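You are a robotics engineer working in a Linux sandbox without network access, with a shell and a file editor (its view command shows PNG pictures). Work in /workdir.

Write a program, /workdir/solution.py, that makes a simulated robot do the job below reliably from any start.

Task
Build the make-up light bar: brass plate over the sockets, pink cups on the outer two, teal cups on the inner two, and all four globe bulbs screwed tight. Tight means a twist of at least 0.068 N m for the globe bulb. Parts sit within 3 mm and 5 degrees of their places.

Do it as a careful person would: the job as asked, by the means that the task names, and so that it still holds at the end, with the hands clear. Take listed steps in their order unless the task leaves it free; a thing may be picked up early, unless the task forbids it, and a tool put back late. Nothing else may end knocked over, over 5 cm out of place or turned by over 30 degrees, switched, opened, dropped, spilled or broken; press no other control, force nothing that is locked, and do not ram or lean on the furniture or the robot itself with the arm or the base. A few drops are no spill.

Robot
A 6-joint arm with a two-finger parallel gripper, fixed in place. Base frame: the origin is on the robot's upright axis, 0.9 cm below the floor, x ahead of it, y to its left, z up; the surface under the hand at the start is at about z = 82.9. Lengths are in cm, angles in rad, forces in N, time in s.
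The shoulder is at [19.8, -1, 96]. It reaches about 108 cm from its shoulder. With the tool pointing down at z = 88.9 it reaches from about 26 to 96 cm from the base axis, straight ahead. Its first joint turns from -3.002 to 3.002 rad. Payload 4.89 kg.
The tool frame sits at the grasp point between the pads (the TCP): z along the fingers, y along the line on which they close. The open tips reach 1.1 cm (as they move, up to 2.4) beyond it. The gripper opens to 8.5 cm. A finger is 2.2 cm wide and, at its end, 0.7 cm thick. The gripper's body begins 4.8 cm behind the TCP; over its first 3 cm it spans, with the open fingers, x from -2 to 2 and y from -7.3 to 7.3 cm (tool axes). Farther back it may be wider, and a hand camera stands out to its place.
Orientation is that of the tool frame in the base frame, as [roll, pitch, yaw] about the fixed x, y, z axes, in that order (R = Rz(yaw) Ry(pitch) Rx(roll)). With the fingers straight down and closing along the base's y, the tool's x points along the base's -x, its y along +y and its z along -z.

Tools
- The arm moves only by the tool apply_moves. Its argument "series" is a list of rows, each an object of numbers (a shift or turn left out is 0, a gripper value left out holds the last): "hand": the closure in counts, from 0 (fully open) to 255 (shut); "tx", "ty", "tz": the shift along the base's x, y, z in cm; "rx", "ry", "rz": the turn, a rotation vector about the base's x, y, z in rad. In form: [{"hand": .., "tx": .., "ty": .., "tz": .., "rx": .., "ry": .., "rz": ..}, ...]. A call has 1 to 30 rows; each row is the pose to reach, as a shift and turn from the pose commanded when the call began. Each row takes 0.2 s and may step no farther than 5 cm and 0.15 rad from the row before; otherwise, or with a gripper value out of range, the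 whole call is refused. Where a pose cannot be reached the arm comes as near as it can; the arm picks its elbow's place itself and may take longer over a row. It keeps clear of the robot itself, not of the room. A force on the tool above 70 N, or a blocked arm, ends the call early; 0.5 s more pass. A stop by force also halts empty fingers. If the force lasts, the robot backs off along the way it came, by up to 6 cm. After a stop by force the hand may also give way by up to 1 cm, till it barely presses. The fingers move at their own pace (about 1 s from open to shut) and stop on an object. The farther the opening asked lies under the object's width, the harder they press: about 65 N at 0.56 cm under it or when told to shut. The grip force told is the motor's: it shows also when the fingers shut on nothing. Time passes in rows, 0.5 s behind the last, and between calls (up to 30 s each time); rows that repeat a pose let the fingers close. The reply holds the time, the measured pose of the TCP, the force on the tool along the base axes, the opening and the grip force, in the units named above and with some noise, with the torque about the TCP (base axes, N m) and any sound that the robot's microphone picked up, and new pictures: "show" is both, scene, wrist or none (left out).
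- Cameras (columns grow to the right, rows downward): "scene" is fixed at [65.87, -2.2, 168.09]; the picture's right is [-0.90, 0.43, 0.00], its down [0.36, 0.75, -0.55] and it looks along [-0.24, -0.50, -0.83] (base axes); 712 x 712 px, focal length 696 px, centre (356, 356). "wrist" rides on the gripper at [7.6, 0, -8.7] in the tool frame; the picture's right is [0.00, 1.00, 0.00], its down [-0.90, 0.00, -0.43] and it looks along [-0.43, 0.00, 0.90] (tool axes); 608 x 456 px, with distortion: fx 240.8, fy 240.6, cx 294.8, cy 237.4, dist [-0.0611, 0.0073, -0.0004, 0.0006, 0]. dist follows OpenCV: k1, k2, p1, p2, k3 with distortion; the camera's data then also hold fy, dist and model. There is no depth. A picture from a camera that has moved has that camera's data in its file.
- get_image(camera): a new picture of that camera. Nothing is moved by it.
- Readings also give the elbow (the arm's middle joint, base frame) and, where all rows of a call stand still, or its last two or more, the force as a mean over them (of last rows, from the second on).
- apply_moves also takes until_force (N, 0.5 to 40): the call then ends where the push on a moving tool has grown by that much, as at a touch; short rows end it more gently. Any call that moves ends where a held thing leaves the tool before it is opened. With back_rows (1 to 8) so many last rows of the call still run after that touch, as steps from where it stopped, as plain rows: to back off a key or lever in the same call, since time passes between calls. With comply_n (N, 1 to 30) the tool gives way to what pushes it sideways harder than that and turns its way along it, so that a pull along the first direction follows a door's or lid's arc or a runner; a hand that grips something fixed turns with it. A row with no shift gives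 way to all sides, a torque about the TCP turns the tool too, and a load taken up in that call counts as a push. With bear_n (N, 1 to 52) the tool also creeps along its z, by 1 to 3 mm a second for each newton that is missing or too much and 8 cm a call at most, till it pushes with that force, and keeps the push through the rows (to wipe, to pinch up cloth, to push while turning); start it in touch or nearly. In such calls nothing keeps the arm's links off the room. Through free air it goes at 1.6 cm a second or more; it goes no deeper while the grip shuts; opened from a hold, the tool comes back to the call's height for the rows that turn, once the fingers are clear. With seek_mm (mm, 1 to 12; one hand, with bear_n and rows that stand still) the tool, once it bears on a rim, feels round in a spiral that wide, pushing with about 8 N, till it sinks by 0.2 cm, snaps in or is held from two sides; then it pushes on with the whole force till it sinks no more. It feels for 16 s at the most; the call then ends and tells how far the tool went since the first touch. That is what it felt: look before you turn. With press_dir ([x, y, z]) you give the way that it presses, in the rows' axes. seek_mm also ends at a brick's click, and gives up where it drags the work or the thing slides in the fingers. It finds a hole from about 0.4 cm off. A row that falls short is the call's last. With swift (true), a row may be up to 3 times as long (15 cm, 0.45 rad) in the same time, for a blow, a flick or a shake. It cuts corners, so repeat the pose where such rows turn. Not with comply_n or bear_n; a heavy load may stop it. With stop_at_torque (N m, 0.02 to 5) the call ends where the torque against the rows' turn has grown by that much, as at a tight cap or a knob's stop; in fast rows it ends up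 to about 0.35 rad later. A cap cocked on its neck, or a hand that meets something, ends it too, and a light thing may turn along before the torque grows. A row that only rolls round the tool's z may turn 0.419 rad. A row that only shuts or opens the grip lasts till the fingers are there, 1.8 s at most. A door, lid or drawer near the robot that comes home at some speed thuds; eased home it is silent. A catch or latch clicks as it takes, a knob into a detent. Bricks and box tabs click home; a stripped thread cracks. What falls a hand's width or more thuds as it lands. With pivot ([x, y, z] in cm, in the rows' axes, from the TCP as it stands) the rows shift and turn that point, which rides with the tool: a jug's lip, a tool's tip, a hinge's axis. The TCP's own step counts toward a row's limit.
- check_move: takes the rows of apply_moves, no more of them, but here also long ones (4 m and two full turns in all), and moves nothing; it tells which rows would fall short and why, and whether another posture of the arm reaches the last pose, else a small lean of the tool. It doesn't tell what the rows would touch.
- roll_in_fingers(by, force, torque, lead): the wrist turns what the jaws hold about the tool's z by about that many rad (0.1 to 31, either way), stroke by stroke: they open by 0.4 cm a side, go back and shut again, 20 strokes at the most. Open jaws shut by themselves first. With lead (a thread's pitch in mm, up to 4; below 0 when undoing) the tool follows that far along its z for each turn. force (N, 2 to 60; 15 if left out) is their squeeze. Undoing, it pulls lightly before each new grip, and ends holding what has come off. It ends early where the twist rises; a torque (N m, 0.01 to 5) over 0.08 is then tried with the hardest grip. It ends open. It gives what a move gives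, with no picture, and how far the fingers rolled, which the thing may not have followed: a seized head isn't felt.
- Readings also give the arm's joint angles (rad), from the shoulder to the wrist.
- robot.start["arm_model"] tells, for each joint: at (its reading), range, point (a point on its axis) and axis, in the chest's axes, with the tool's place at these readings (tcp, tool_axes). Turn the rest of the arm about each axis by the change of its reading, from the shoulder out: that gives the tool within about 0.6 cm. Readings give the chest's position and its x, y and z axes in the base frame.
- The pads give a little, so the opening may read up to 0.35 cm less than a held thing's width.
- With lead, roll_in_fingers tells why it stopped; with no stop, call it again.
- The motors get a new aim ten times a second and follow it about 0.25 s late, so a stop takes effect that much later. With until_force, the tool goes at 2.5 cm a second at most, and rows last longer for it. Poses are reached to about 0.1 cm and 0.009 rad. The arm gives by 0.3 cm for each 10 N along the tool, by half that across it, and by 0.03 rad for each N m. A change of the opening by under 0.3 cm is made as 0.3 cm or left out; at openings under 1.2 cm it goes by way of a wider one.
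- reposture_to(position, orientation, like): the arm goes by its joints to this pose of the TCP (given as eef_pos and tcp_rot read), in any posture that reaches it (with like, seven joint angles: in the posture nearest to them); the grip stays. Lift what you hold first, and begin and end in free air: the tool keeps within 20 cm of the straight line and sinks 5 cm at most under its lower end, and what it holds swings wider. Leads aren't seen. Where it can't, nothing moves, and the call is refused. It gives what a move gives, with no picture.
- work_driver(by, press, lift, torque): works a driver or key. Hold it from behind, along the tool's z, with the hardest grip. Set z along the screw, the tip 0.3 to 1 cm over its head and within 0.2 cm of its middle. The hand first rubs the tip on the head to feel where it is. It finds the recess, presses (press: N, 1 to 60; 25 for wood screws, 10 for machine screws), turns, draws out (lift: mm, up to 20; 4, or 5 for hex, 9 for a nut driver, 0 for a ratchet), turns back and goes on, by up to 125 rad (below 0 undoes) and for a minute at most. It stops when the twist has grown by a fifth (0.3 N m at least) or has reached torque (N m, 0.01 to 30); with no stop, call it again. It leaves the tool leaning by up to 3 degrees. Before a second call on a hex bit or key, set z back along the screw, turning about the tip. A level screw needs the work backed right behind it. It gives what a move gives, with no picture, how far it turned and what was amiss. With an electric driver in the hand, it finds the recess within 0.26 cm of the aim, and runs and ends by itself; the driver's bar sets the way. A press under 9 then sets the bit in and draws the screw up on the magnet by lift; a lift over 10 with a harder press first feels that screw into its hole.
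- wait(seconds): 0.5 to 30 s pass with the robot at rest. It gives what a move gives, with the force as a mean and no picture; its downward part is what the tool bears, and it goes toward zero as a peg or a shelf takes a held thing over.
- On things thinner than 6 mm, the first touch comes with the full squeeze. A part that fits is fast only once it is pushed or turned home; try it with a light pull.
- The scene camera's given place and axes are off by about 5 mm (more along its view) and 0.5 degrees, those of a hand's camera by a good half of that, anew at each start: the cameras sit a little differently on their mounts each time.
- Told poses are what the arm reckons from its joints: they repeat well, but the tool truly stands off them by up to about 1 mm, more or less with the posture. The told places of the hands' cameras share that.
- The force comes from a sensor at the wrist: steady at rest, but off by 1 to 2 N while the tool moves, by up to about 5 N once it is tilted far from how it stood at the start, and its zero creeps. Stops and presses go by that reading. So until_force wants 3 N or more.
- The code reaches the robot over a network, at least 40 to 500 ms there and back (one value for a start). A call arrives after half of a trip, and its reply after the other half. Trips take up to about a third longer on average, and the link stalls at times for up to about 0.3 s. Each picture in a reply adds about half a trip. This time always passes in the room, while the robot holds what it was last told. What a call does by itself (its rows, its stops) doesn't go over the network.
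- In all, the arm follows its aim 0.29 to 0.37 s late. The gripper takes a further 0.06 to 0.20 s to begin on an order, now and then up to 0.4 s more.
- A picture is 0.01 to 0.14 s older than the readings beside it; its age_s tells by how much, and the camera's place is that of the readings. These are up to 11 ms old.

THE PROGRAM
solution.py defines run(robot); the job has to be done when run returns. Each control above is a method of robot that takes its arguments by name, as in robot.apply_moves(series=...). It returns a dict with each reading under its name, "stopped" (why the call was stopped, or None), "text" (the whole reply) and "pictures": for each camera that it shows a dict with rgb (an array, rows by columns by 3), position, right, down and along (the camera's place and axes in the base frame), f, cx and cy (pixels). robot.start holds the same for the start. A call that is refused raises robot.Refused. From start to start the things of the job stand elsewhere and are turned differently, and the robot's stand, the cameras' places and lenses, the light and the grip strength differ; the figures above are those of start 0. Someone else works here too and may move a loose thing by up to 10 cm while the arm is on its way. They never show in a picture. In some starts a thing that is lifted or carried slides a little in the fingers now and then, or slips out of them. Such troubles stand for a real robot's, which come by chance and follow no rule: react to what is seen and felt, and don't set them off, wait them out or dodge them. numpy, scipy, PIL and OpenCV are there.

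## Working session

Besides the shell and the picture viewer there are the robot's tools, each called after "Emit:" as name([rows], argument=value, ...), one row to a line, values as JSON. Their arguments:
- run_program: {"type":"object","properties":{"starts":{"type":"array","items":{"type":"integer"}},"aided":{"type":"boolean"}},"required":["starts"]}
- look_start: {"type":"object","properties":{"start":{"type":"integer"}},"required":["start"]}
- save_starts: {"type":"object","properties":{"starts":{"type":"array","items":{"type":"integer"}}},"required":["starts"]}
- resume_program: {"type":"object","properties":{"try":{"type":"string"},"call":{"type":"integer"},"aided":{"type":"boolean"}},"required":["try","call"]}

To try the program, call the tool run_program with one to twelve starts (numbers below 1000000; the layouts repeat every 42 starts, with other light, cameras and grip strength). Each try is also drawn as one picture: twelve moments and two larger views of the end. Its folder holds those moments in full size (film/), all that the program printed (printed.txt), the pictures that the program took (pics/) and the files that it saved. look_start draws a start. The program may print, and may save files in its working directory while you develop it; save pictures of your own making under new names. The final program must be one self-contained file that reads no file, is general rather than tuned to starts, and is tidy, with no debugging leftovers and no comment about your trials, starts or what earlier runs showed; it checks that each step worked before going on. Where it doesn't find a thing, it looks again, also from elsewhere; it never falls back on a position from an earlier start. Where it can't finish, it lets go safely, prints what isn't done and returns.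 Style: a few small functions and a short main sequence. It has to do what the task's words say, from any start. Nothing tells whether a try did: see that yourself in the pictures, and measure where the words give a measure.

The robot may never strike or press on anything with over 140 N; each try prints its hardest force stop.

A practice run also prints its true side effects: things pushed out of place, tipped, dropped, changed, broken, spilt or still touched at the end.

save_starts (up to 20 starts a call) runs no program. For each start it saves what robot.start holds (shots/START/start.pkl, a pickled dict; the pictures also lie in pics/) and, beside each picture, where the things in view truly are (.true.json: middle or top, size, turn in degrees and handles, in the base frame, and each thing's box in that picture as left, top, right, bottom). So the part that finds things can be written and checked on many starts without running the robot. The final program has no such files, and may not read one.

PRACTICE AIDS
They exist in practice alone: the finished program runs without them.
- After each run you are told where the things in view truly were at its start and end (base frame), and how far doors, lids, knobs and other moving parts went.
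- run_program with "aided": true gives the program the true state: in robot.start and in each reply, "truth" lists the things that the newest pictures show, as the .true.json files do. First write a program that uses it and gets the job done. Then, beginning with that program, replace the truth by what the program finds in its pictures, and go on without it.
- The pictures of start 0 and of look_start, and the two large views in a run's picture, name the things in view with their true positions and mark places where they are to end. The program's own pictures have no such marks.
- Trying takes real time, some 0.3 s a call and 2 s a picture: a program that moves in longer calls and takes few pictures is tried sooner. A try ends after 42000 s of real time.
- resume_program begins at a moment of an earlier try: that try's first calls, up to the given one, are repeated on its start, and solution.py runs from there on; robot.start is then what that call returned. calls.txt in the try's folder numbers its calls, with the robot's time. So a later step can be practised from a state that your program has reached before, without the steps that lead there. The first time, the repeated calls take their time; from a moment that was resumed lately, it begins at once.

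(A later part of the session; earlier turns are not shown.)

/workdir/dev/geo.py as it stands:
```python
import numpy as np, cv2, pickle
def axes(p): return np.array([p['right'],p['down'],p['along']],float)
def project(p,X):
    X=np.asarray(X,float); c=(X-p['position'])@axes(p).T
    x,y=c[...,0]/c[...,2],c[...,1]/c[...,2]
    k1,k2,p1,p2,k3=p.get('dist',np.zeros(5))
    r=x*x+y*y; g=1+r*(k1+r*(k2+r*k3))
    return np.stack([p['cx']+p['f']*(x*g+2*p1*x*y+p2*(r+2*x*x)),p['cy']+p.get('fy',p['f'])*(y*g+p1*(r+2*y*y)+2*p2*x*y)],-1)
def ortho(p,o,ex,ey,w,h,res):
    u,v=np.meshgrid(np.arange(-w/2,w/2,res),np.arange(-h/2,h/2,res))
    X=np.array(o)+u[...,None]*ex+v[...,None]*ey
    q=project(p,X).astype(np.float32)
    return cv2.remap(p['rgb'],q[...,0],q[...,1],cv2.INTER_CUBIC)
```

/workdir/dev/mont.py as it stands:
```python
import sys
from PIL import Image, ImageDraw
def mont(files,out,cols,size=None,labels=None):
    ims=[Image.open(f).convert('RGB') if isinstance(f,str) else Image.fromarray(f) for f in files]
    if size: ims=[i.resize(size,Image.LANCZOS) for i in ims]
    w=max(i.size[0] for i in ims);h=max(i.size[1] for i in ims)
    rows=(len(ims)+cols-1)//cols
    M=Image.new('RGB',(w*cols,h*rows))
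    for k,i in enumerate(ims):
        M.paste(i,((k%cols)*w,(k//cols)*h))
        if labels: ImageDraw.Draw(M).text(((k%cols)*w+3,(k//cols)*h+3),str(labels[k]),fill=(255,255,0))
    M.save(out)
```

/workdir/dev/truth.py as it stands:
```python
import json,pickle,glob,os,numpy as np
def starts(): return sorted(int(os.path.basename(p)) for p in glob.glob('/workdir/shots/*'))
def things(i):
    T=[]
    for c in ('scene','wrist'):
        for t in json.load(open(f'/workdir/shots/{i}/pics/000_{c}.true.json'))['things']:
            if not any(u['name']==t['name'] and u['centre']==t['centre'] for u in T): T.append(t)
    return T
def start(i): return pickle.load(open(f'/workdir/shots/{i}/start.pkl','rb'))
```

```bash
cd /workdir; cat dev/ba0.py; cat dev/ba1.py; cat dev/e7.py; ls shots/0 shots/0/pics; cat shots/0/pics/*scene*.true.json | head -150
```

```text
from geo import *
from scipy.optimize import least_squares
from scipy.spatial.transform import Rotation as Rot
from scipy.ndimage import gaussian_filter1d
np.set_printoptions(precision=3,suppress=True,linewidth=200)
L=pickle.load(open('../runs/005_start0/log.pkl','rb'))
P=lambda i:L[i][2]['pictures']['wrist']
def rays(p,q):
    K=np.array([[p['f'],0,p['cx']],[0,p.get('fy',p['f']),p['cy']],[0,0,1]])
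    u=cv2.undistortPointsIter(q.reshape(-1,1,2).astype(float),K,p.get('dist',np.zeros(5)),None,None,(3,30,1e-8)).reshape(-1,2)
    return np.c_[u,np.ones(len(u))]
def edge(p,c,r,w,sign,n=48):
    a=np.arange(n)*2*np.pi/n; t=np.linspace(-w,w,41)
    d=np.c_[np.cos(a),np.sin(a),0*a]
    X=c+d[:,None]*(r+t)[None,:,None]
    q=project(p,X).astype(np.float32)
    I=cv2.remap(p['rgb'].astype(np.float32),q[...,0],q[...,1],cv2.INTER_CUBIC)
    g=gaussian_filter1d(I,1.5,axis=1,order=1)
    s=sign*g.sum(-1) if sign else np.linalg.norm(g,axis=-1)
    k=s[:,1:-1].argmax(1)+1; i=np.arange(n)
    o=(s[i,k-1]-s[i,k+1])/(2*(s[i,k-1]-2*s[i,k]+s[i,k+1])-1e-9)
    rr=r+t[k]+np.clip(o,-1,1)*(t[1]-t[0])
    return c+d*rr[:,None]
def fit(p,c,r,sign):
    c=np.array(c,float)
    for w in (.5*r,.4*r,.25*r,.2*r):
        X=edge(p,c,r,w,sign)
        s=least_squares(lambda v:np.hypot(*(X[:,:2]-v[:2]).T)-v[2],[*c[:2],r],loss='cauchy',f_scale=.03)
        c[:2]=s.x[:2]; r=s.x[2]
    return c,r,np.median(abs(s.fun)),rays(p,project(p,X[abs(s.fun)<.06]))
a=np.radians(13);ex=np.array([np.cos(a),np.sin(a),0]);ey=np.array([-np.sin(a),np.cos(a),0])
C=[np.array([38.55,-48.72,88.5])+ex*8.5*k for k in (-1.5,-.5,.5,1.5)]+[np.array([40.6,-57.5,85.6])+ex*8.5*k for k in (-1.5,-.5,.5,1.5)]
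Rr=[.62]*4+[1.25]*4
obs=[]
for i in range(1,8):
    p=P(i)
    for j,c in enumerate(C):
        q=project(p,c); v=c-p['position']; ob=np.degrees(np.arccos(-v[2]/np.linalg.norm(v)))
        if 30<q[0]<578 and 25<q[1]<275 and ob<45:
            cc,r,e,ry=fit(p,c,Rr[j],1)
            print(i,j,cc-c,round(r,3),round(e,3),len(ry),round(ob))
            if len(ry)>30: obs.append((i,j,ry))
def res(v,show=False):
    out=[]
    for i,j,ry in obs:
        p=P(i);A=axes(p)
        pos=p['position']+v[:3]@A; A=Rot.from_rotvec(v[3:6]).as_matrix()@A
        d=(ry*[1+v[6],1+v[6],1])@A; c=v[9+3*j:12+3*j]
        X=pos+d*((c[2]-pos[2])/d[:,2])[:,None]
        e=np.hypot(*(X-c)[:,:2].T)-v[7+j//4]
        if show:
            u=(X-c)[:,:2]; u/=np.linalg.norm(u,axis=1)[:,None]
            print(i,j,np.linalg.lstsq(np.c_[u,np.ones(len(u))],e,rcond=None)[0])
        out.append(e)
    return np.concatenate(out+[v[:3]/.3*.02,v[3:6]/.005*.02,[v[6]/.01*.02]])
s=least_squares(res,np.r_[np.zeros(7),.62,1.25,np.ravel(C)],loss='soft_l1',f_scale=.02)
print(s.x[:3],np.degrees(s.x[3:6]),s.x[6:9]);X=s.x[9:].reshape(-1,3);print(X);print(np.linalg.norm(np.diff(X,axis=0),axis=1));print(s.fun.std())
res(s.x,True)
from geo import *
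from scipy.optimize import least_squares
from scipy.spatial.transform import Rotation as Rot
from scipy.ndimage import gaussian_filter1d
np.set_printoptions(precision=3,suppress=True,linewidth=200)
L=pickle.load(open('../runs/007_start0/log.pkl','rb'))
PP=[l[2]['pictures']['wrist'] for l in L if l[0]=='get_image']; P=lambda i:PP[i-1]
def rays(p,q):
    K=np.array([[p['f'],0,p['cx']],[0,p.get('fy',p['f']),p['cy']],[0,0,1]])
    u=cv2.undistortPointsIter(q.reshape(-1,1,2).astype(float),K,p.get('dist',np.zeros(5)),None,None,(3,30,1e-8)).reshape(-1,2)
    return np.c_[u,np.ones(len(u))]
def edge(p,c,r,w,sign,n=48):
    a=np.arange(n)*2*np.pi/n; t=np.linspace(-w,w,41)
    d=np.c_[np.cos(a),np.sin(a),0*a]
    X=c+d[:,None]*(r+t)[None,:,None]
    q=project(p,X).astype(np.float32)
    I=cv2.remap(p['rgb'].astype(np.float32),q[...,0],q[...,1],cv2.INTER_CUBIC)
    g=gaussian_filter1d(I,1.5,axis=1,order=1)
    s=sign*g.sum(-1) if sign else np.linalg.norm(g,axis=-1)
    k=s[:,1:-1].argmax(1)+1; i=np.arange(n)
    o=(s[i,k-1]-s[i,k+1])/(2*(s[i,k-1]-2*s[i,k]+s[i,k+1])-1e-9)
    rr=r+t[k]+np.clip(o,-1,1)*(t[1]-t[0])
    return c+d*rr[:,None]
def fit(p,c,r,sign):
    c=np.array(c,float)
    for w in (.5*r,.4*r,.25*r,.2*r):
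        X=edge(p,c,r,w,sign)
        s=least_squares(lambda v:np.hypot(*(X[:,:2]-v[:2]).T)-v[2],[*c[:2],r],loss='cauchy',f_scale=.03)
        c[:2]=s.x[:2]; r=s.x[2]
    return c,r,np.median(abs(s.fun)),rays(p,project(p,X[abs(s.fun)<.06]))
a=np.radians(13);ex=np.array([np.cos(a),np.sin(a),0]);ey=np.array([-np.sin(a),np.cos(a),0])
C=[np.array([38.55,-48.72,88.5])+ex*8.5*k for k in (-1.5,-.5,.5,1.5)]+[np.array([40.6,-57.5,85.6])+ex*8.5*k for k in (-1.5,-.5,.5,1.5)]
Rr=[.62]*4+[1.25]*4
obs=[]
for i in range(1,8):
    p=P(i)
    for j,c in enumerate(C):
        q=project(p,c); v=c-p['position']; ob=np.degrees(np.arccos(-v[2]/np.linalg.norm(v)))
        if 30<q[0]<578 and 25<q[1]<275 and ob<45:
            cc,r,e,ry=fit(p,c,Rr[j],1)
            print(i,j,cc-c,round(r,3),round(e,3),len(ry),round(ob))
            if len(ry)>30: obs.append((i,j,ry))
def res(v,show=False):
    out=[]
    for i,j,ry in obs:
        p=P(i);A=axes(p)
        pos=p['position']+v[:3]@A; A=Rot.from_rotvec(v[3:6]).as_matrix()@A
        d=(ry*[1+v[6],1+v[6],1])@A; c=v[9+3*j:12+3*j]
        X=pos+d*((c[2]-pos[2])/d[:,2])[:,None]
        e=np.hypot(*(X-c)[:,:2].T)-v[7+j//4]
        if show:
            u=(X-c)[:,:2]; u/=np.linalg.norm(u,axis=1)[:,None]
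            print(i,j,np.linalg.lstsq(np.c_[u,np.ones(len(u))],e,rcond=None)[0])
        out.append(e)
    return np.concatenate(out+[v[:3]/.3*.02,v[3:6]/.005*.02,[v[6]/.01*20]])
s=least_squares(res,np.r_[np.zeros(7),.62,1.25,np.ravel(C)],loss='soft_l1',f_scale=.02)
print(s.x[:3],np.degrees(s.x[3:6]),s.x[6:9]);X=s.x[9:].reshape(-1,3);print(X);print(np.linalg.norm(np.diff(X,axis=0),axis=1));print(s.fun.std())
res(s.x,True)

def run(robot):
    a=Arm(robot)
    def say(t,r,n=None): print(len(a.log),t,brief(r),tr(r,n,a.p) if n else '')
    R=down(ang+np.pi/2)
    def probe(j,top,low,offs):
        for d in offs:
            q=S[j,:2]+d
            a.go([*q,top],R,hold=1)
            p=a.p
            r=a.go([*q,low],step=.25,until_force=5)
            print(d,'at',p[:2]-S[j,:2],'->',a.p[:2]-S[j,:2],'z',round(a.p[2]-c[2],2),r['contact_force'],r['torque'])
            a.go([*a.cp[:2],top],step=1)
    probe(0,c[2]+8.3,c[2]+5.4,[(.1,0),(.2,0),(.3,0),(-.1,0),(-.2,0),(-.3,0),(0,.1),(0,.2),(0,.3),(0,-.1),(0,-.2),(0,-.3)])
    q=S[0,:2]+(.25,.2)
    a.go([*q,c[2]+8.3],R,hold=1)
    say('touch',a.go([*q,c[2]+5],step=.25,until_force=4))
    r=a.go(hold=4,bear_n=8,seek_mm=5,show='wrist'); print(r['text']); print(tr(r,'cup',a.p))
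    say('down',a.go([*a.cp[:2],c[2]+5],step=.25,until_force=5,show='wrist'),'cup')
    a.go(w=4.8,hold=2)
    say('up',a.go([*S[0,:2],c[2]+13],R,show='wrist'),'cup')
    b=W(-14.8,-9.2,5.8)
    a.go(b+7*Z,R,6.3)
    a.go(b+.5*Z,step=2); a.go(w=4.7,hold=3); a.go(b+7*Z,step=1); a.go([*S[0,:2],b[2]+7])
    probe(0,c[2]+10.9,c[2]+9.2,[(.4,0),(.3,0),(.2,0),(-.3,0),(-.2,0),(0,.3),(0,.2),(0,-.3),(0,-.2),(0,0)])
    say('end',a.go(show='both'),'bulb')
    a.save()
shots/0:
pics
start.pkl

shots/0/pics:
000_scene.json
000_scene.png
000_scene.true.json
000_wrist.json
000_wrist.png
000_wrist.true.json
{"time_s": 0.0, "things": [{"name": "brass cover plate", "centre": [40.6, -57.5, 84.9], "size": [34.0, 5.6, 1.5], "yaw": -167.0, "tilt": 0, "foot_top_z": [84.1, 85.6], "box": [244, 252, 447, 399]}, {"name": "fluted socket cup", "centre": [72.6, -32.1, 83.9], "size": [4.3, 4.3, 2.0], "yaw": -151.0, "tilt": 0, "foot_top_z": [82.9, 84.9], "box": [184, 556, 220, 594]}, {"name": "fluted socket cup", "centre": [71.9, -46.6, 85.1], "size": [4.3, 4.3, 2.0], "yaw": -167.0, "tilt": 0, "foot_top_z": [84.1, 86.1], "box": [152, 451, 186, 485]}, {"name": "fluted socket cup", "centre": [75.0, -59.5, 85.1], "size": [4.3, 4.3, 2.0], "yaw": -167.0, "tilt": 0, "foot_top_z": [84.1, 86.1], "box": [103, 383, 136, 415]}, {"name": "fluted socket cup", "centre": [73.4, -53.1, 85.1], "size": [4.3, 4.3, 2.0], "yaw": -167.0, "tilt": 0, "foot_top_z": [84.1, 86.1], "box": [127, 416, 160, 449]}, {"name": "globe bulb", "centre": [51.7, -64.3, 88.5], "size": [5.0, 5.0, 7.9], "yaw": -167.0, "tilt": 0, "foot_top_z": [84.5, 92.4], "box": [242, 275, 277, 313]}, {"name": "globe bulb", "centre": [43.9, -66.1, 88.5], "size": [5.0, 5.0, 7.9], "yaw": -167.0, "tilt": 0, "foot_top_z": [84.5, 92.4], "box": [287, 249, 321, 286]},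 {"name": "globe bulb", "centre": [36.1, -68.0, 88.5], "size": [5.0, 5.0, 7.9], "yaw": -167.0, "tilt": 0, "foot_top_z": [84.5, 92.4], "box": [330, 223, 363, 260]}, {"name": "globe bulb", "centre": [28.3, -69.8, 88.5], "size": [5.0, 5.0, 7.9], "yaw": -167.0, "tilt": 0, "foot_top_z": [84.5, 92.4], "box": [371, 199, 403, 236]}, {"name": "curling wand switch", "centre": [11.4, -63.4, 87.4], "handles": [[11.3, -63.2, 87.9]], "moves": "turns", "axis": [0.97, 0.23, 0.0], "pivot": [11.5, -63.9, 86.3], "now": -0.0, "shut_open": [0.0, 50.0], "box": [494, 214, 505, 225]}, {"name": "curling wand", "centre": [1.7, -66.2, 84.8], "size": [26.0, 5.2, 3.7], "yaw": -167.0, "tilt": 0, "foot_top_z": [82.9, 86.6], "box": [477, 163, 590, 245]}, {"name": "light bar base", "centre": [38.5, -48.7, 86.4], "size": [33.2, 4.8, 4.6], "yaw": -167.0, "tilt": 0, "foot_top_z": [84.1, 88.7], "box": [285, 287, 486, 440]}, {"name": "rechargeable cell", "centre": [13.7, -73.7, 83.8], "size": [1.7, 5.0, 1.7], "yaw": -147.0, "tilt": 9, "foot_top_z": [82.8, 84.7], "box": [438, 190, 467, 210]}, {"name": "lavender oil bottle pump", "centre": [-4.0, -78.7, 98.6], "handles": [[-3.9, -79.3, 99.2]], "moves": "slides", "axis": [0.0, 0.0, -1.0], "now": -0.0, "shut_open": [0.0, 1.4], "box": [530, 69, 540, 89]}, {"name": "roller drawer", "centre": [14.0, -43.2, 70.8], "handles": [[10.9, -30.3, 70.7]], "moves": "slides", "axis": [-0.23, 0.97, 0.0], "now": 0.0, "shut_open": [0.0, 24.0], "box": [593, 429, 605, 441]}, {"name": "lavender oil bottle", "centre": [-3.9, -79.3, 89.6], "size": [4.4, 4.4, 13.3], "yaw": -167.0, "tilt": 0, "foot_top_z": [82.9, 96.2], "box": [508, 84, 542, 160]}]}
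```

View /workdir/start0/pics/000_scene.png

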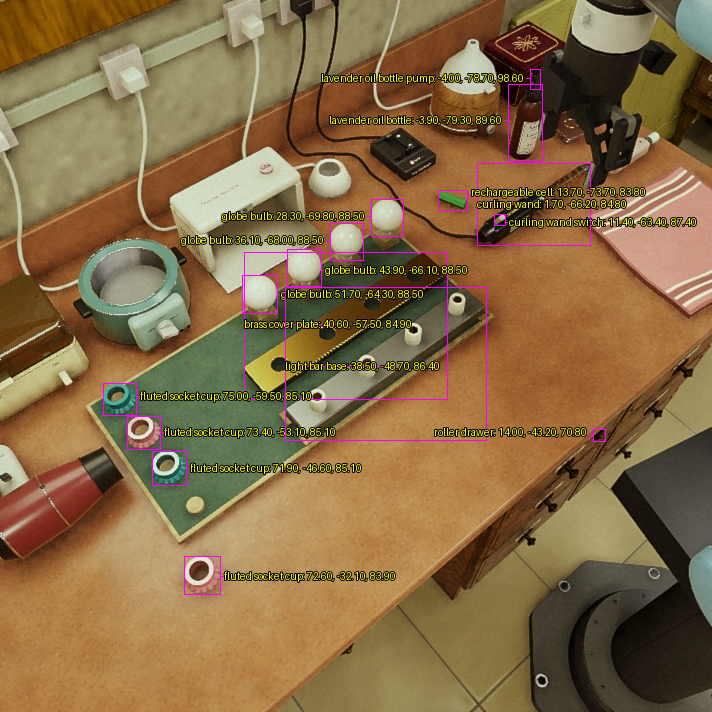

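```bash
cd /workdir/dev; python -c "
from mont import *
mont([f'../shots/{i}/pics/000_scene.png' for i in range(1,13)],'m1.png',4,(480,480),list(range(1,13)))
mont([f'../shots/{i}/pics/000_wrist.png' for i in range(1,13)],'m2.png',4,(456,342),list(range(1,13)))
"; ls ../runs/009_start0/pics ../runs/005_start0/pics; python -c "
import scipy,cv2,numpy,sys;print(sys.version,scipy.__version__,cv2.__version__,numpy.__version__)"
```

```text
../runs/005_start0/pics:
000_scene.json
000_scene.png
000_wrist.json
000_wrist.png
001_wrist.json
001_wrist.png
002_scene.json
002_scene.png
002_wrist.json
002_wrist.png
003_wrist.json
003_wrist.png
004_scene.json
004_scene.png
004_wrist.json
004_wrist.png
005_scene.json
005_scene.png
005_wrist.json
005_wrist.png
006_scene.json
006_scene.png
006_wrist.json
006_wrist.png
007_scene.json
007_scene.png
007_wrist.json
007_wrist.png
008_scene.json
008_scene.png
008_wrist.json
008_wrist.png
009_wrist.json
009_wrist.png
010_wrist.json
010_wrist.png
011_wrist.json
011_wrist.png
013_wrist.json
013_wrist.png
017_wrist.json
017_wrist.png
022_wrist.json
022_wrist.png

../runs/009_start0/pics:
000_scene.json
000_scene.png
000_wrist.json
000_wrist.png
002_scene.json
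002_scene.png
002_wrist.json
002_wrist.png
003_wrist.json
003_wrist.png
004_scene.json
004_scene.png
004_wrist.json
004_wrist.png
006_scene.json
006_scene.png
006_wrist.json
006_wrist.png
007_scene.json
007_scene.png
007_wrist.json
007_wrist.png
009_scene.json
009_scene.png
009_wrist.json
009_wrist.png
011_wrist.json
011_wrist.png
013_wrist.json
013_wrist.png
014_wrist.json
014_wrist.png
017_wrist.json
017_wrist.png
018_wrist.json
018_wrist.png
021_wrist.json
021_wrist.png
024_wrist.json
024_wrist.png
025_wrist.json
025_wrist.png
026_wrist.json
026_wrist.png
029_wrist.json
029_wrist.png
030_wrist.json
030_wrist.png
033_wrist.json
033_wrist.png
036_wrist.json
036_wrist.png
037_wrist.json
037_wrist.png
038_wrist.json
038_wrist.png
041_wrist.json
041_wrist.png
042_wrist.json
042_wrist.png
045_wrist.json
045_wrist.png
048_wrist.json
048_wrist.png
049_wrist.json
049_wrist.png
050_wrist.json
050_wrist.png
053_wrist.json
053_wrist.png
054_wrist.json
054_wrist.png
057_wrist.json
057_wrist.png
059_wrist.json
059_wrist.png
061_wrist.json
061_wrist.png
062_wrist.json
062_wrist.png
063_scene.json
063_scene.png
063_wrist.json
063_wrist.png
065_scene.json
065_scene.png
065_wrist.json
065_wrist.png
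066_scene.json
066_scene.png
066_wrist.json
066_wrist.png
3.13.15 (main, Aug  5 2026, 12:25:43) [GCC 15.3.0] 1.16.1 4.12.0 2.3.5
```

View /workdir/dev/m1.png

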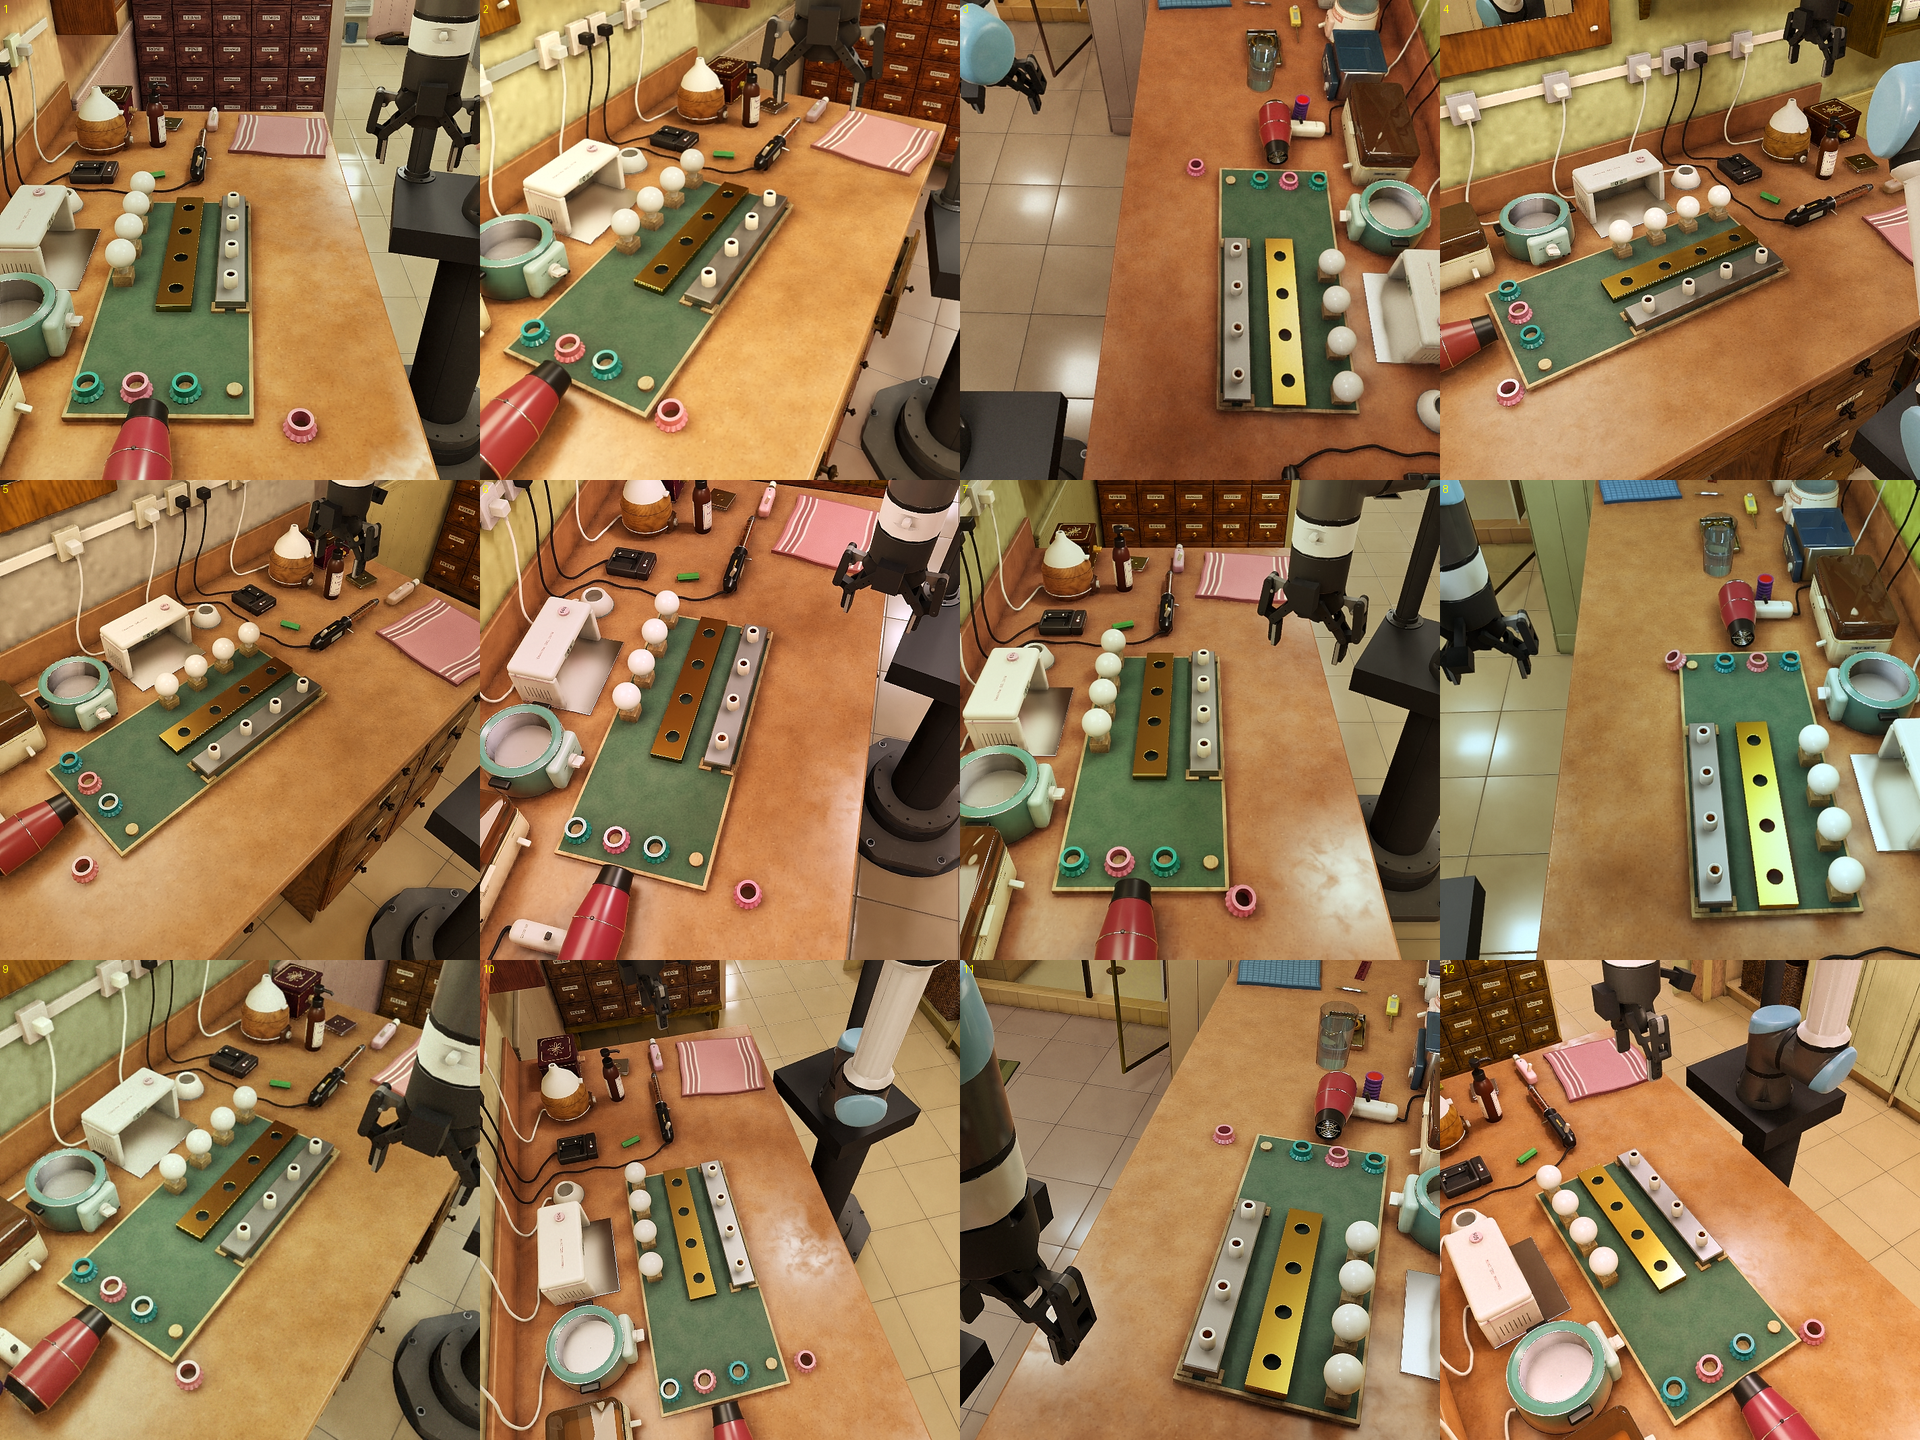

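View /workdir/dev/m2.png

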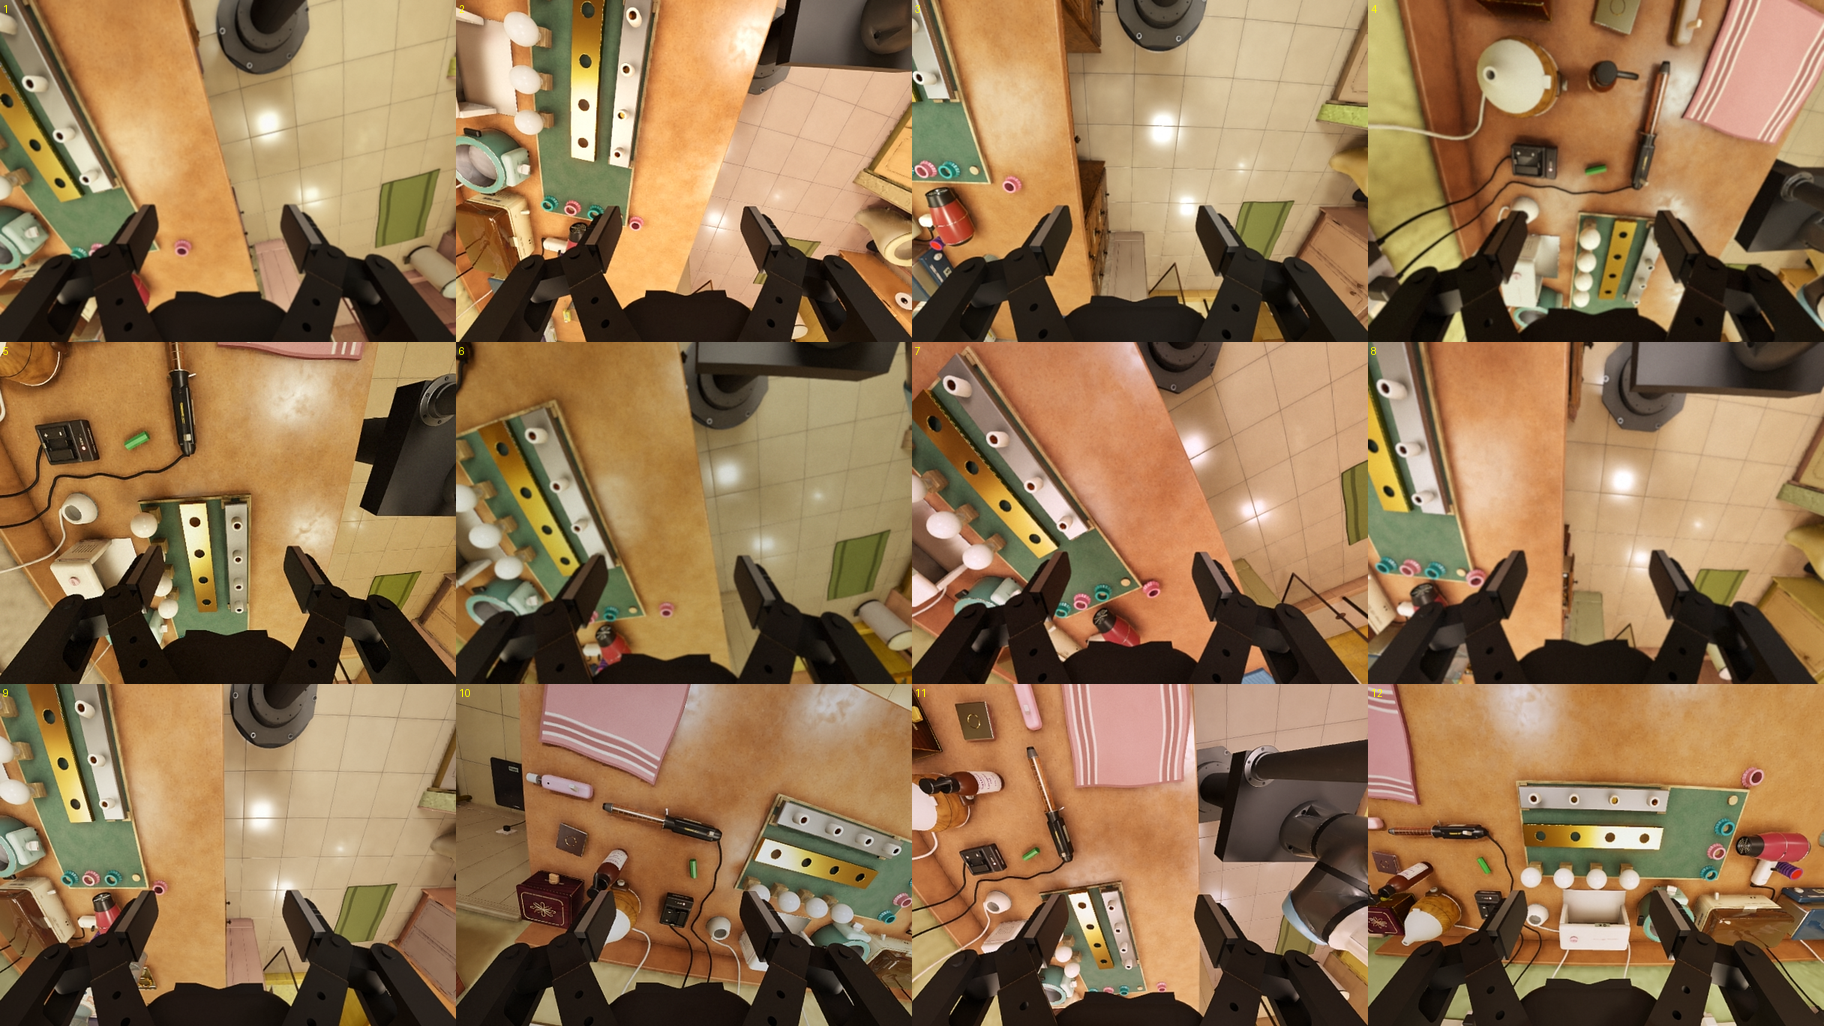

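```bash
cd /workdir/dev; python -c "
from mont import *
ids=[2,4,6,9,11,13,14,17,18,45,48,49,50,53,54,65]
mont([f'../runs/009_start0/pics/{i:03d}_wrist.png' for i in ids],'m1.png',4,(486,365),ids)
"; cat ../runs/009_start0/calls.txt | head -20 | cut -c1-200
```

```text
1 2.4 s apply_moves
2 4.3 s apply_moves
3 6.7 s apply_moves
4 9.5 s apply_moves
5 11.4 s apply_moves
6 13.0 s apply_moves
7 17.0 s apply_moves
8 19.1 s apply_moves
9 20.5 s apply_moves
10 24.7 s apply_moves
11 27.2 s apply_moves
12 29.2 s apply_moves
13 32.5 s apply_moves
14 35.9 s apply_moves
15 36.9 s apply_moves
16 39.7 s apply_moves
17 41.5 s apply_moves
18 42.7 s apply_moves
19 46.9 s apply_moves
20 49.3 s apply_moves
```

View /workdir/dev/m1.png

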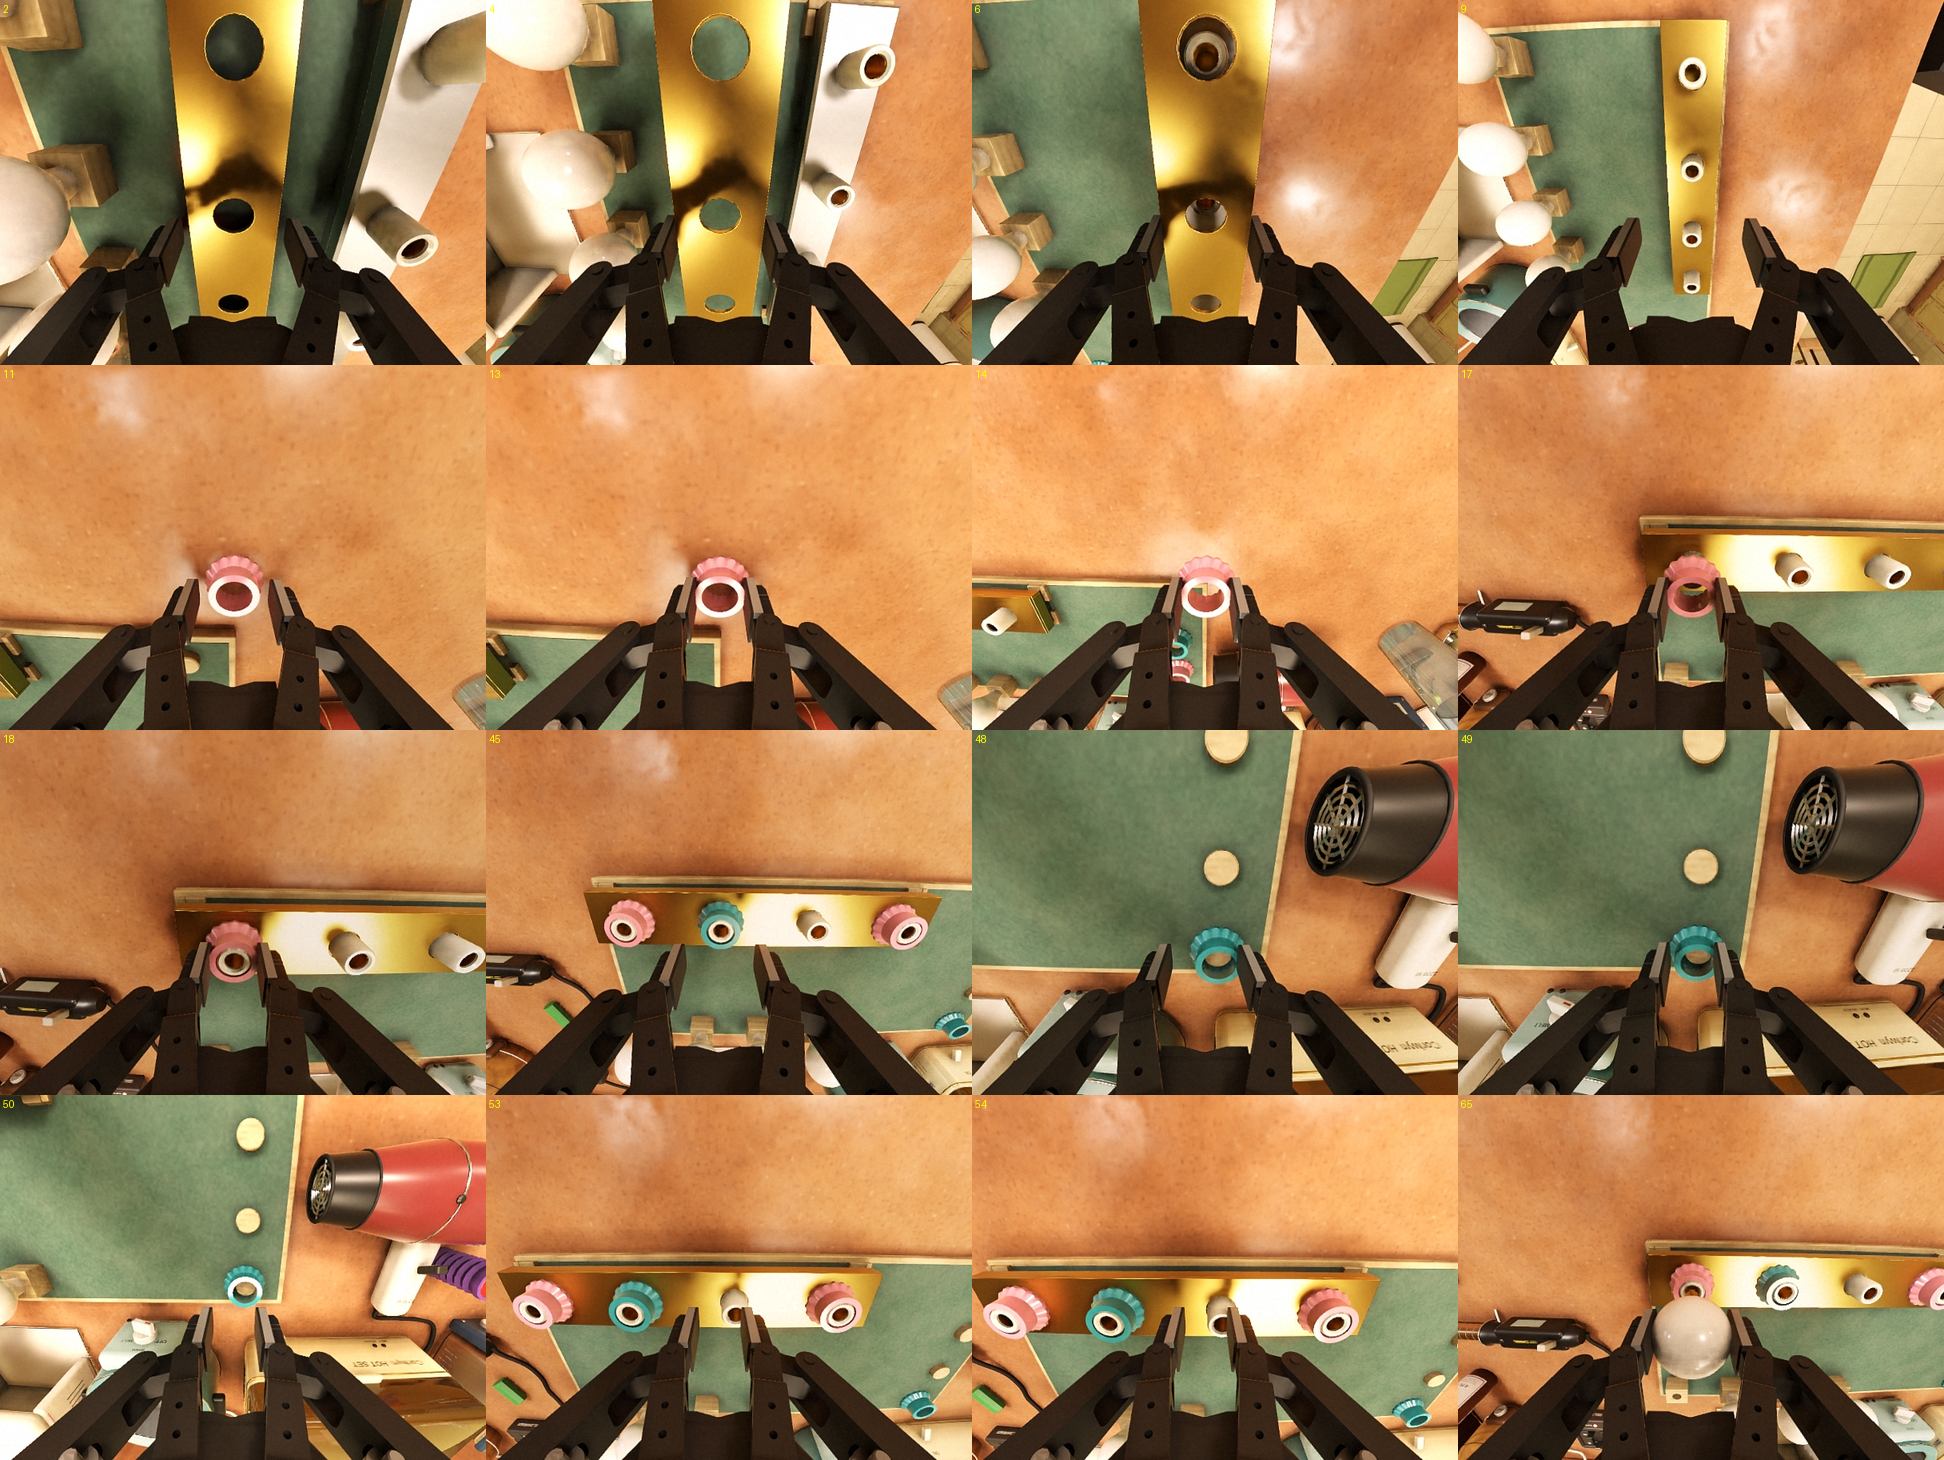

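```bash
cd /workdir/dev; cat > t1.py <<'E'
from truth import *
from geo import *
from mont import *
np.set_printoptions(precision=2,suppress=True,linewidth=200)
for i in range(42):
    T=things(i); s=start(i)
    pl=[t for t in T if 'plate' in t['name']][0]; c=np.array(pl['centre']); a=np.radians(pl['yaw']+180)
    K=np.array([[np.cos(a),-np.sin(a),0],[np.sin(a),np.cos(a),0],[0,0,1]])
    cups=[t for t in T if 'cup' in t['name'] and 'socket' in t['name']]
    j1=np.array(s['arm_model'][0]['point'] if isinstance(s['arm_model'],list) else s['arm_model']['joints'][0]['point']) if i==0 and 0 else np.array([6,0,0])
    out=[]
    for t in sorted(cups,key=lambda t:-((np.array(t['centre'])-c)@K)[1]):
        out.append(round(float(np.linalg.norm((np.array(t['centre'])-j1)[:2])),1))
    t=max(cups,key=lambda t:((np.array(t['centre'])-c)@K)[1]); k=(np.array(t['centre'])-c)@K
    rb=(j1-c)@K
    print(i,'j6',s['joint angles'][-1],'start',((np.array(s['eef_pos'])-c)@K).round(0),'dist',out,'stray',k,t['tilt'],'dir',round(np.degrees(np.arctan2(*(rb-k)[1::-1]))))
print(start(0)['arm_model'])
L=pickle.load(open('../runs/009_start0/log.pkl','rb'))
ims=[]
for i,(x,y) in ((11,(292,275)),(48,(305,280)),(45,(175,240)),(53,(440,265)),(65,(295,290)),(2,(40,250))):
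    im=L[i][2]['pictures']['wrist']['rgb']; r=60 if i not in(65,2) else 90
    ims.append(cv2.resize(im[max(0,y-r):y+r,max(0,x-r):x+r+60*(i==2)],(480,480),interpolation=cv2.INTER_CUBIC))
mont(ims,'m1.png',3)
E
python t1.py
```

```text
0 j6 -1.642 start [-22.  14.  29.] dist [73.9, 80.7, 85.8, 91.1] stray [36.89 17.55 -1.  ] 0 dir 141
1 j6 -0.855 start [12. 35. 24.] dist [72.5, 79.9, 85.1, 90.5] stray [37.82 18.6  -1.  ] 0 dir 140
2 j6 -1.332 start [ 5. 21. 33.] dist [79.4, 85.2, 89.8, 94.6] stray [35.06 15.28 -1.  ] 0 dir 145
3 j6 -0.564 start [23. 49. 30.] dist [76.9, 83.0, 87.9, 92.9] stray [37.5  17.66 -0.9 ] 0 dir 144
4 j6 -2.114 start [-38. -12.  29.] dist [78.2, 79.5, 84.8, 90.2] stray [39.64 11.3  -1.  ] 0 dir 137
5 j6 -1.792 start [-22.   7.  27.] dist [83.6, 81.5, 86.7, 92.2] stray [42.87  9.53 -1.  ] 0 dir 137
6 j6 -1.056 start [-0. 29. 26.] dist [72.6, 80.4, 85.2, 90.3] stray [35.75 19.08 -1.  ] 0 dir 145
7 j6 -0.688 start [13. 23. 24.] dist [76.4, 80.4, 85.6, 91.1] stray [38.66 14.17 -0.4 ] 17 dir 137
8 j6 -1.192 start [ 8. 40. 24.] dist [76.9, 83.1, 88.2, 93.6] stray [34.68 13.27 -0.1 ] 28 dir 136
9 j6 -0.873 start [16. 34. 34.] dist [79.1, 84.1, 89.0, 94.0] stray [37.17 15.35 -0.9 ] 0 dir 143
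10 j6 -0.625 start [-37.   2.  30.] dist [75.2, 81.8, 85.9, 90.3] stray [33.77 16.92 -0.9 ] 0 dir 152
11 j6 -1.946 start [-36.  19.  34.] dist [75.0, 83.6, 88.7, 93.8] stray [35.44 18.43 -0.9 ] 0 dir 142
12 j6 0.134 start [-1.  6. 34.] dist [70.7, 74.9, 79.5, 84.3] stray [37.05 14.85 -0.9 ] 0 dir 147
13 j6 -0.36 start [-5.  5. 27.] dist [62.0, 61.3, 67.1, 73.0] stray [42.55  9.32 -1.  ] 0 dir 131
14 j6 -1.852 start [-25.   3.  26.] dist [73.4, 81.3, 86.0, 90.9] stray [35.07 18.66 -1.  ] 0 dir 146
15 j6 0.463 start [12. 15. 30.] dist [65.7, 74.7, 79.3, 84.2] stray [33.4 18.1 -1. ] 0 dir 147
16 j6 -0.827 start [28. 32. 34.] dist [76.5, 76.0, 81.4, 87.1] stray [40.54  8.95 -1.  ] 0 dir 133
17 j6 -1.016 start [17. 40. 33.] dist [75.1, 80.9, 85.9, 91.1] stray [37.15 16.2  -0.9 ] 0 dir 141
18 j6 0.435 start [10. 24. 27.] dist [74.6, 81.7, 86.1, 90.8] stray [34.63 18.4  -0.9 ] 0 dir 150
19 j6 -1.271 start [ 5. 24. 33.] dist [86.8, 88.5, 93.1, 98.0] stray [39.33 13.11 -0.9 ] 0 dir 144
20 j6 -0.588 start [18. 43. 30.] dist [88.0, 85.4, 89.9, 94.6] stray [40.84  9.31 -1.  ] 0 dir 145
21 j6 0.791 start [-1. 22. 27.] dist [84.3, 85.9, 89.9, 94.3] stray [37.29 13.85 -0.2 ] 21 dir 152
22 j6 -1.915 start [-30.   5.  28.] dist [76.3, 81.7, 86.5, 91.6] stray [35.2 14.  -0.2] 24 dir 142
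23 j6 -1.689 start [-26.  17.  31.] dist [81.2, 81.4, 86.4, 91.6] stray [39.55 10.65 -1.  ] 0 dir 140
24 j6 -0.927 start [ 6. 36. 25.] dist [78.4, 86.7, 91.3, 96.0] stray [31.94 14.96 -0.9 ] 0 dir 144
25 j6 0.026 start [-13.   2.  24.] dist [81.4, 80.4, 84.7, 89.3] stray [40.67 13.15 -1.  ] 0 dir 151
26 j6 0.763 start [20. 32. 33.] dist [77.2, 80.7, 84.8, 89.3] stray [35.37 12.99  0.  ] 32 dir 150
27 j6 -0.052 start [-30.  -7.  25.] dist [72.8, 81.1, 85.3, 89.6] stray [32.5  18.56 -0.9 ] 0 dir 153
28 j6 -0.929 start [ 2. 20. 29.] dist [59.9, 66.9, 72.4, 78.1] stray [34.39 13.47  0.  ] 31 dir 131
29 j6 -1.993 start [-45. -19.  26.] dist [85.3, 83.4, 87.9, 92.6] stray [40.08  9.11 -0.9 ] 0 dir 145
30 j6 0.353 start [19. 14. 25.] dist [49.2, 52.5, 58.8, 65.1] stray [41.51 11.34 -1.  ] 0 dir 123
31 j6 -0.058 start [-4. 13. 24.] dist [73.2, 75.6, 80.3, 85.2] stray [36.6  11.16  0.3 ] 0 dir 143
32 j6 -0.26 start [-22.   6.  28.] dist [66.1, 75.8, 80.5, 85.4] stray [32.32 17.84 -1.  ] 0 dir 146
33 j6 1.22 start [30. 32. 29.] dist [71.0, 75.0, 79.4, 84.2] stray [36.08 14.09 -0.3 ] 21 dir 147
34 j6 -1.41 start [-15.  11.  29.] dist [77.0, 87.7, 92.4, 97.4] stray [32.36 18.98 -1.  ] 0 dir 143
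35 j6 0.03 start [-2. 12. 27.] dist [69.4, 80.3, 84.8, 89.6] stray [30.13 17.45 -0.9 ] 0 dir 145
36 j6 -0.515 start [-26.   4.  30.] dist [72.4, 75.7, 80.3, 85.1] stray [36.23 12.79 -0.1 ] 30 dir 145
37 j6 -0.218 start [-37.  10.  33.] dist [80.8, 84.5, 88.5, 92.9] stray [32.93 10.12  0.2 ] 0 dir 148
38 j6 -1.974 start [-43. -17.  26.] dist [88.6, 88.9, 93.2, 98.0] stray [41.4  14.86 -1.  ] 0 dir 148
39 j6 0.763 start [28. 37. 26.] dist [72.8, 78.1, 83.1, 88.4] stray [38.09 16.68 -0.9 ] 0 dir 142
40 j6 -1.806 start [-38.  23.  27.] dist [69.7, 78.5, 83.4, 88.7] stray [34.43 17.11 -1.  ] 0 dir 140
41 j6 -1.058 start [ 8. 42. 29.] dist [78.6, 88.8, 93.8, 98.8] stray [31.03 15.73 -1.  ] 0 dir 138
{'at': [-1.64043, -0.02967, 0.0, 1.62298, 1.59523, 1.5694, -1.64148], 'range': [[-2.96706, 2.96706], [-1.65806, 1.95477], [0.0, 0.0], [0.03491, 2.86234], [-1.15192, 4.76475], [-2.96706, 2.96706], [-3.05433, 3.05433]], 'point': [[6.0, 0.0, 0.0], [19.77, -0.96, 0.0], [19.77, -0.96, 0.0], [6.79, 1.21, 42.48], [4.06, -37.88, 41.6], [16.73, -38.77, 41.6], [16.05, -48.76, 31.63]], 'axis': [[0.0, 0.0, 1.0], [0.9976, -0.0695, 0.0], [0.0, 0.0, 0.0], [0.9976, -0.0695, 0.0], [-0.9976, 0.0695, 0.0], [0.0695, 0.9976, -0.002], [0.0012, -0.0021, -1.0]], 'slides': [False, False, False, False, False, False, False], 'tcp': [16.07, -48.79, 17.42], 'tool_axes': [[-1.0, -0.0012, -0.0012], [-0.0012, 1.0, -0.0021], [0.0012, -0.0021, -1.0]]}Traceback (most recent call last):
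  File "/workdir/dev/t1.py", line 21, in <module>
    im=L[i][2]['pictures']['wrist']['rgb']; r=60 if i not in(65,2) else 90
       ~^^^
IndexError: list index out of range
```

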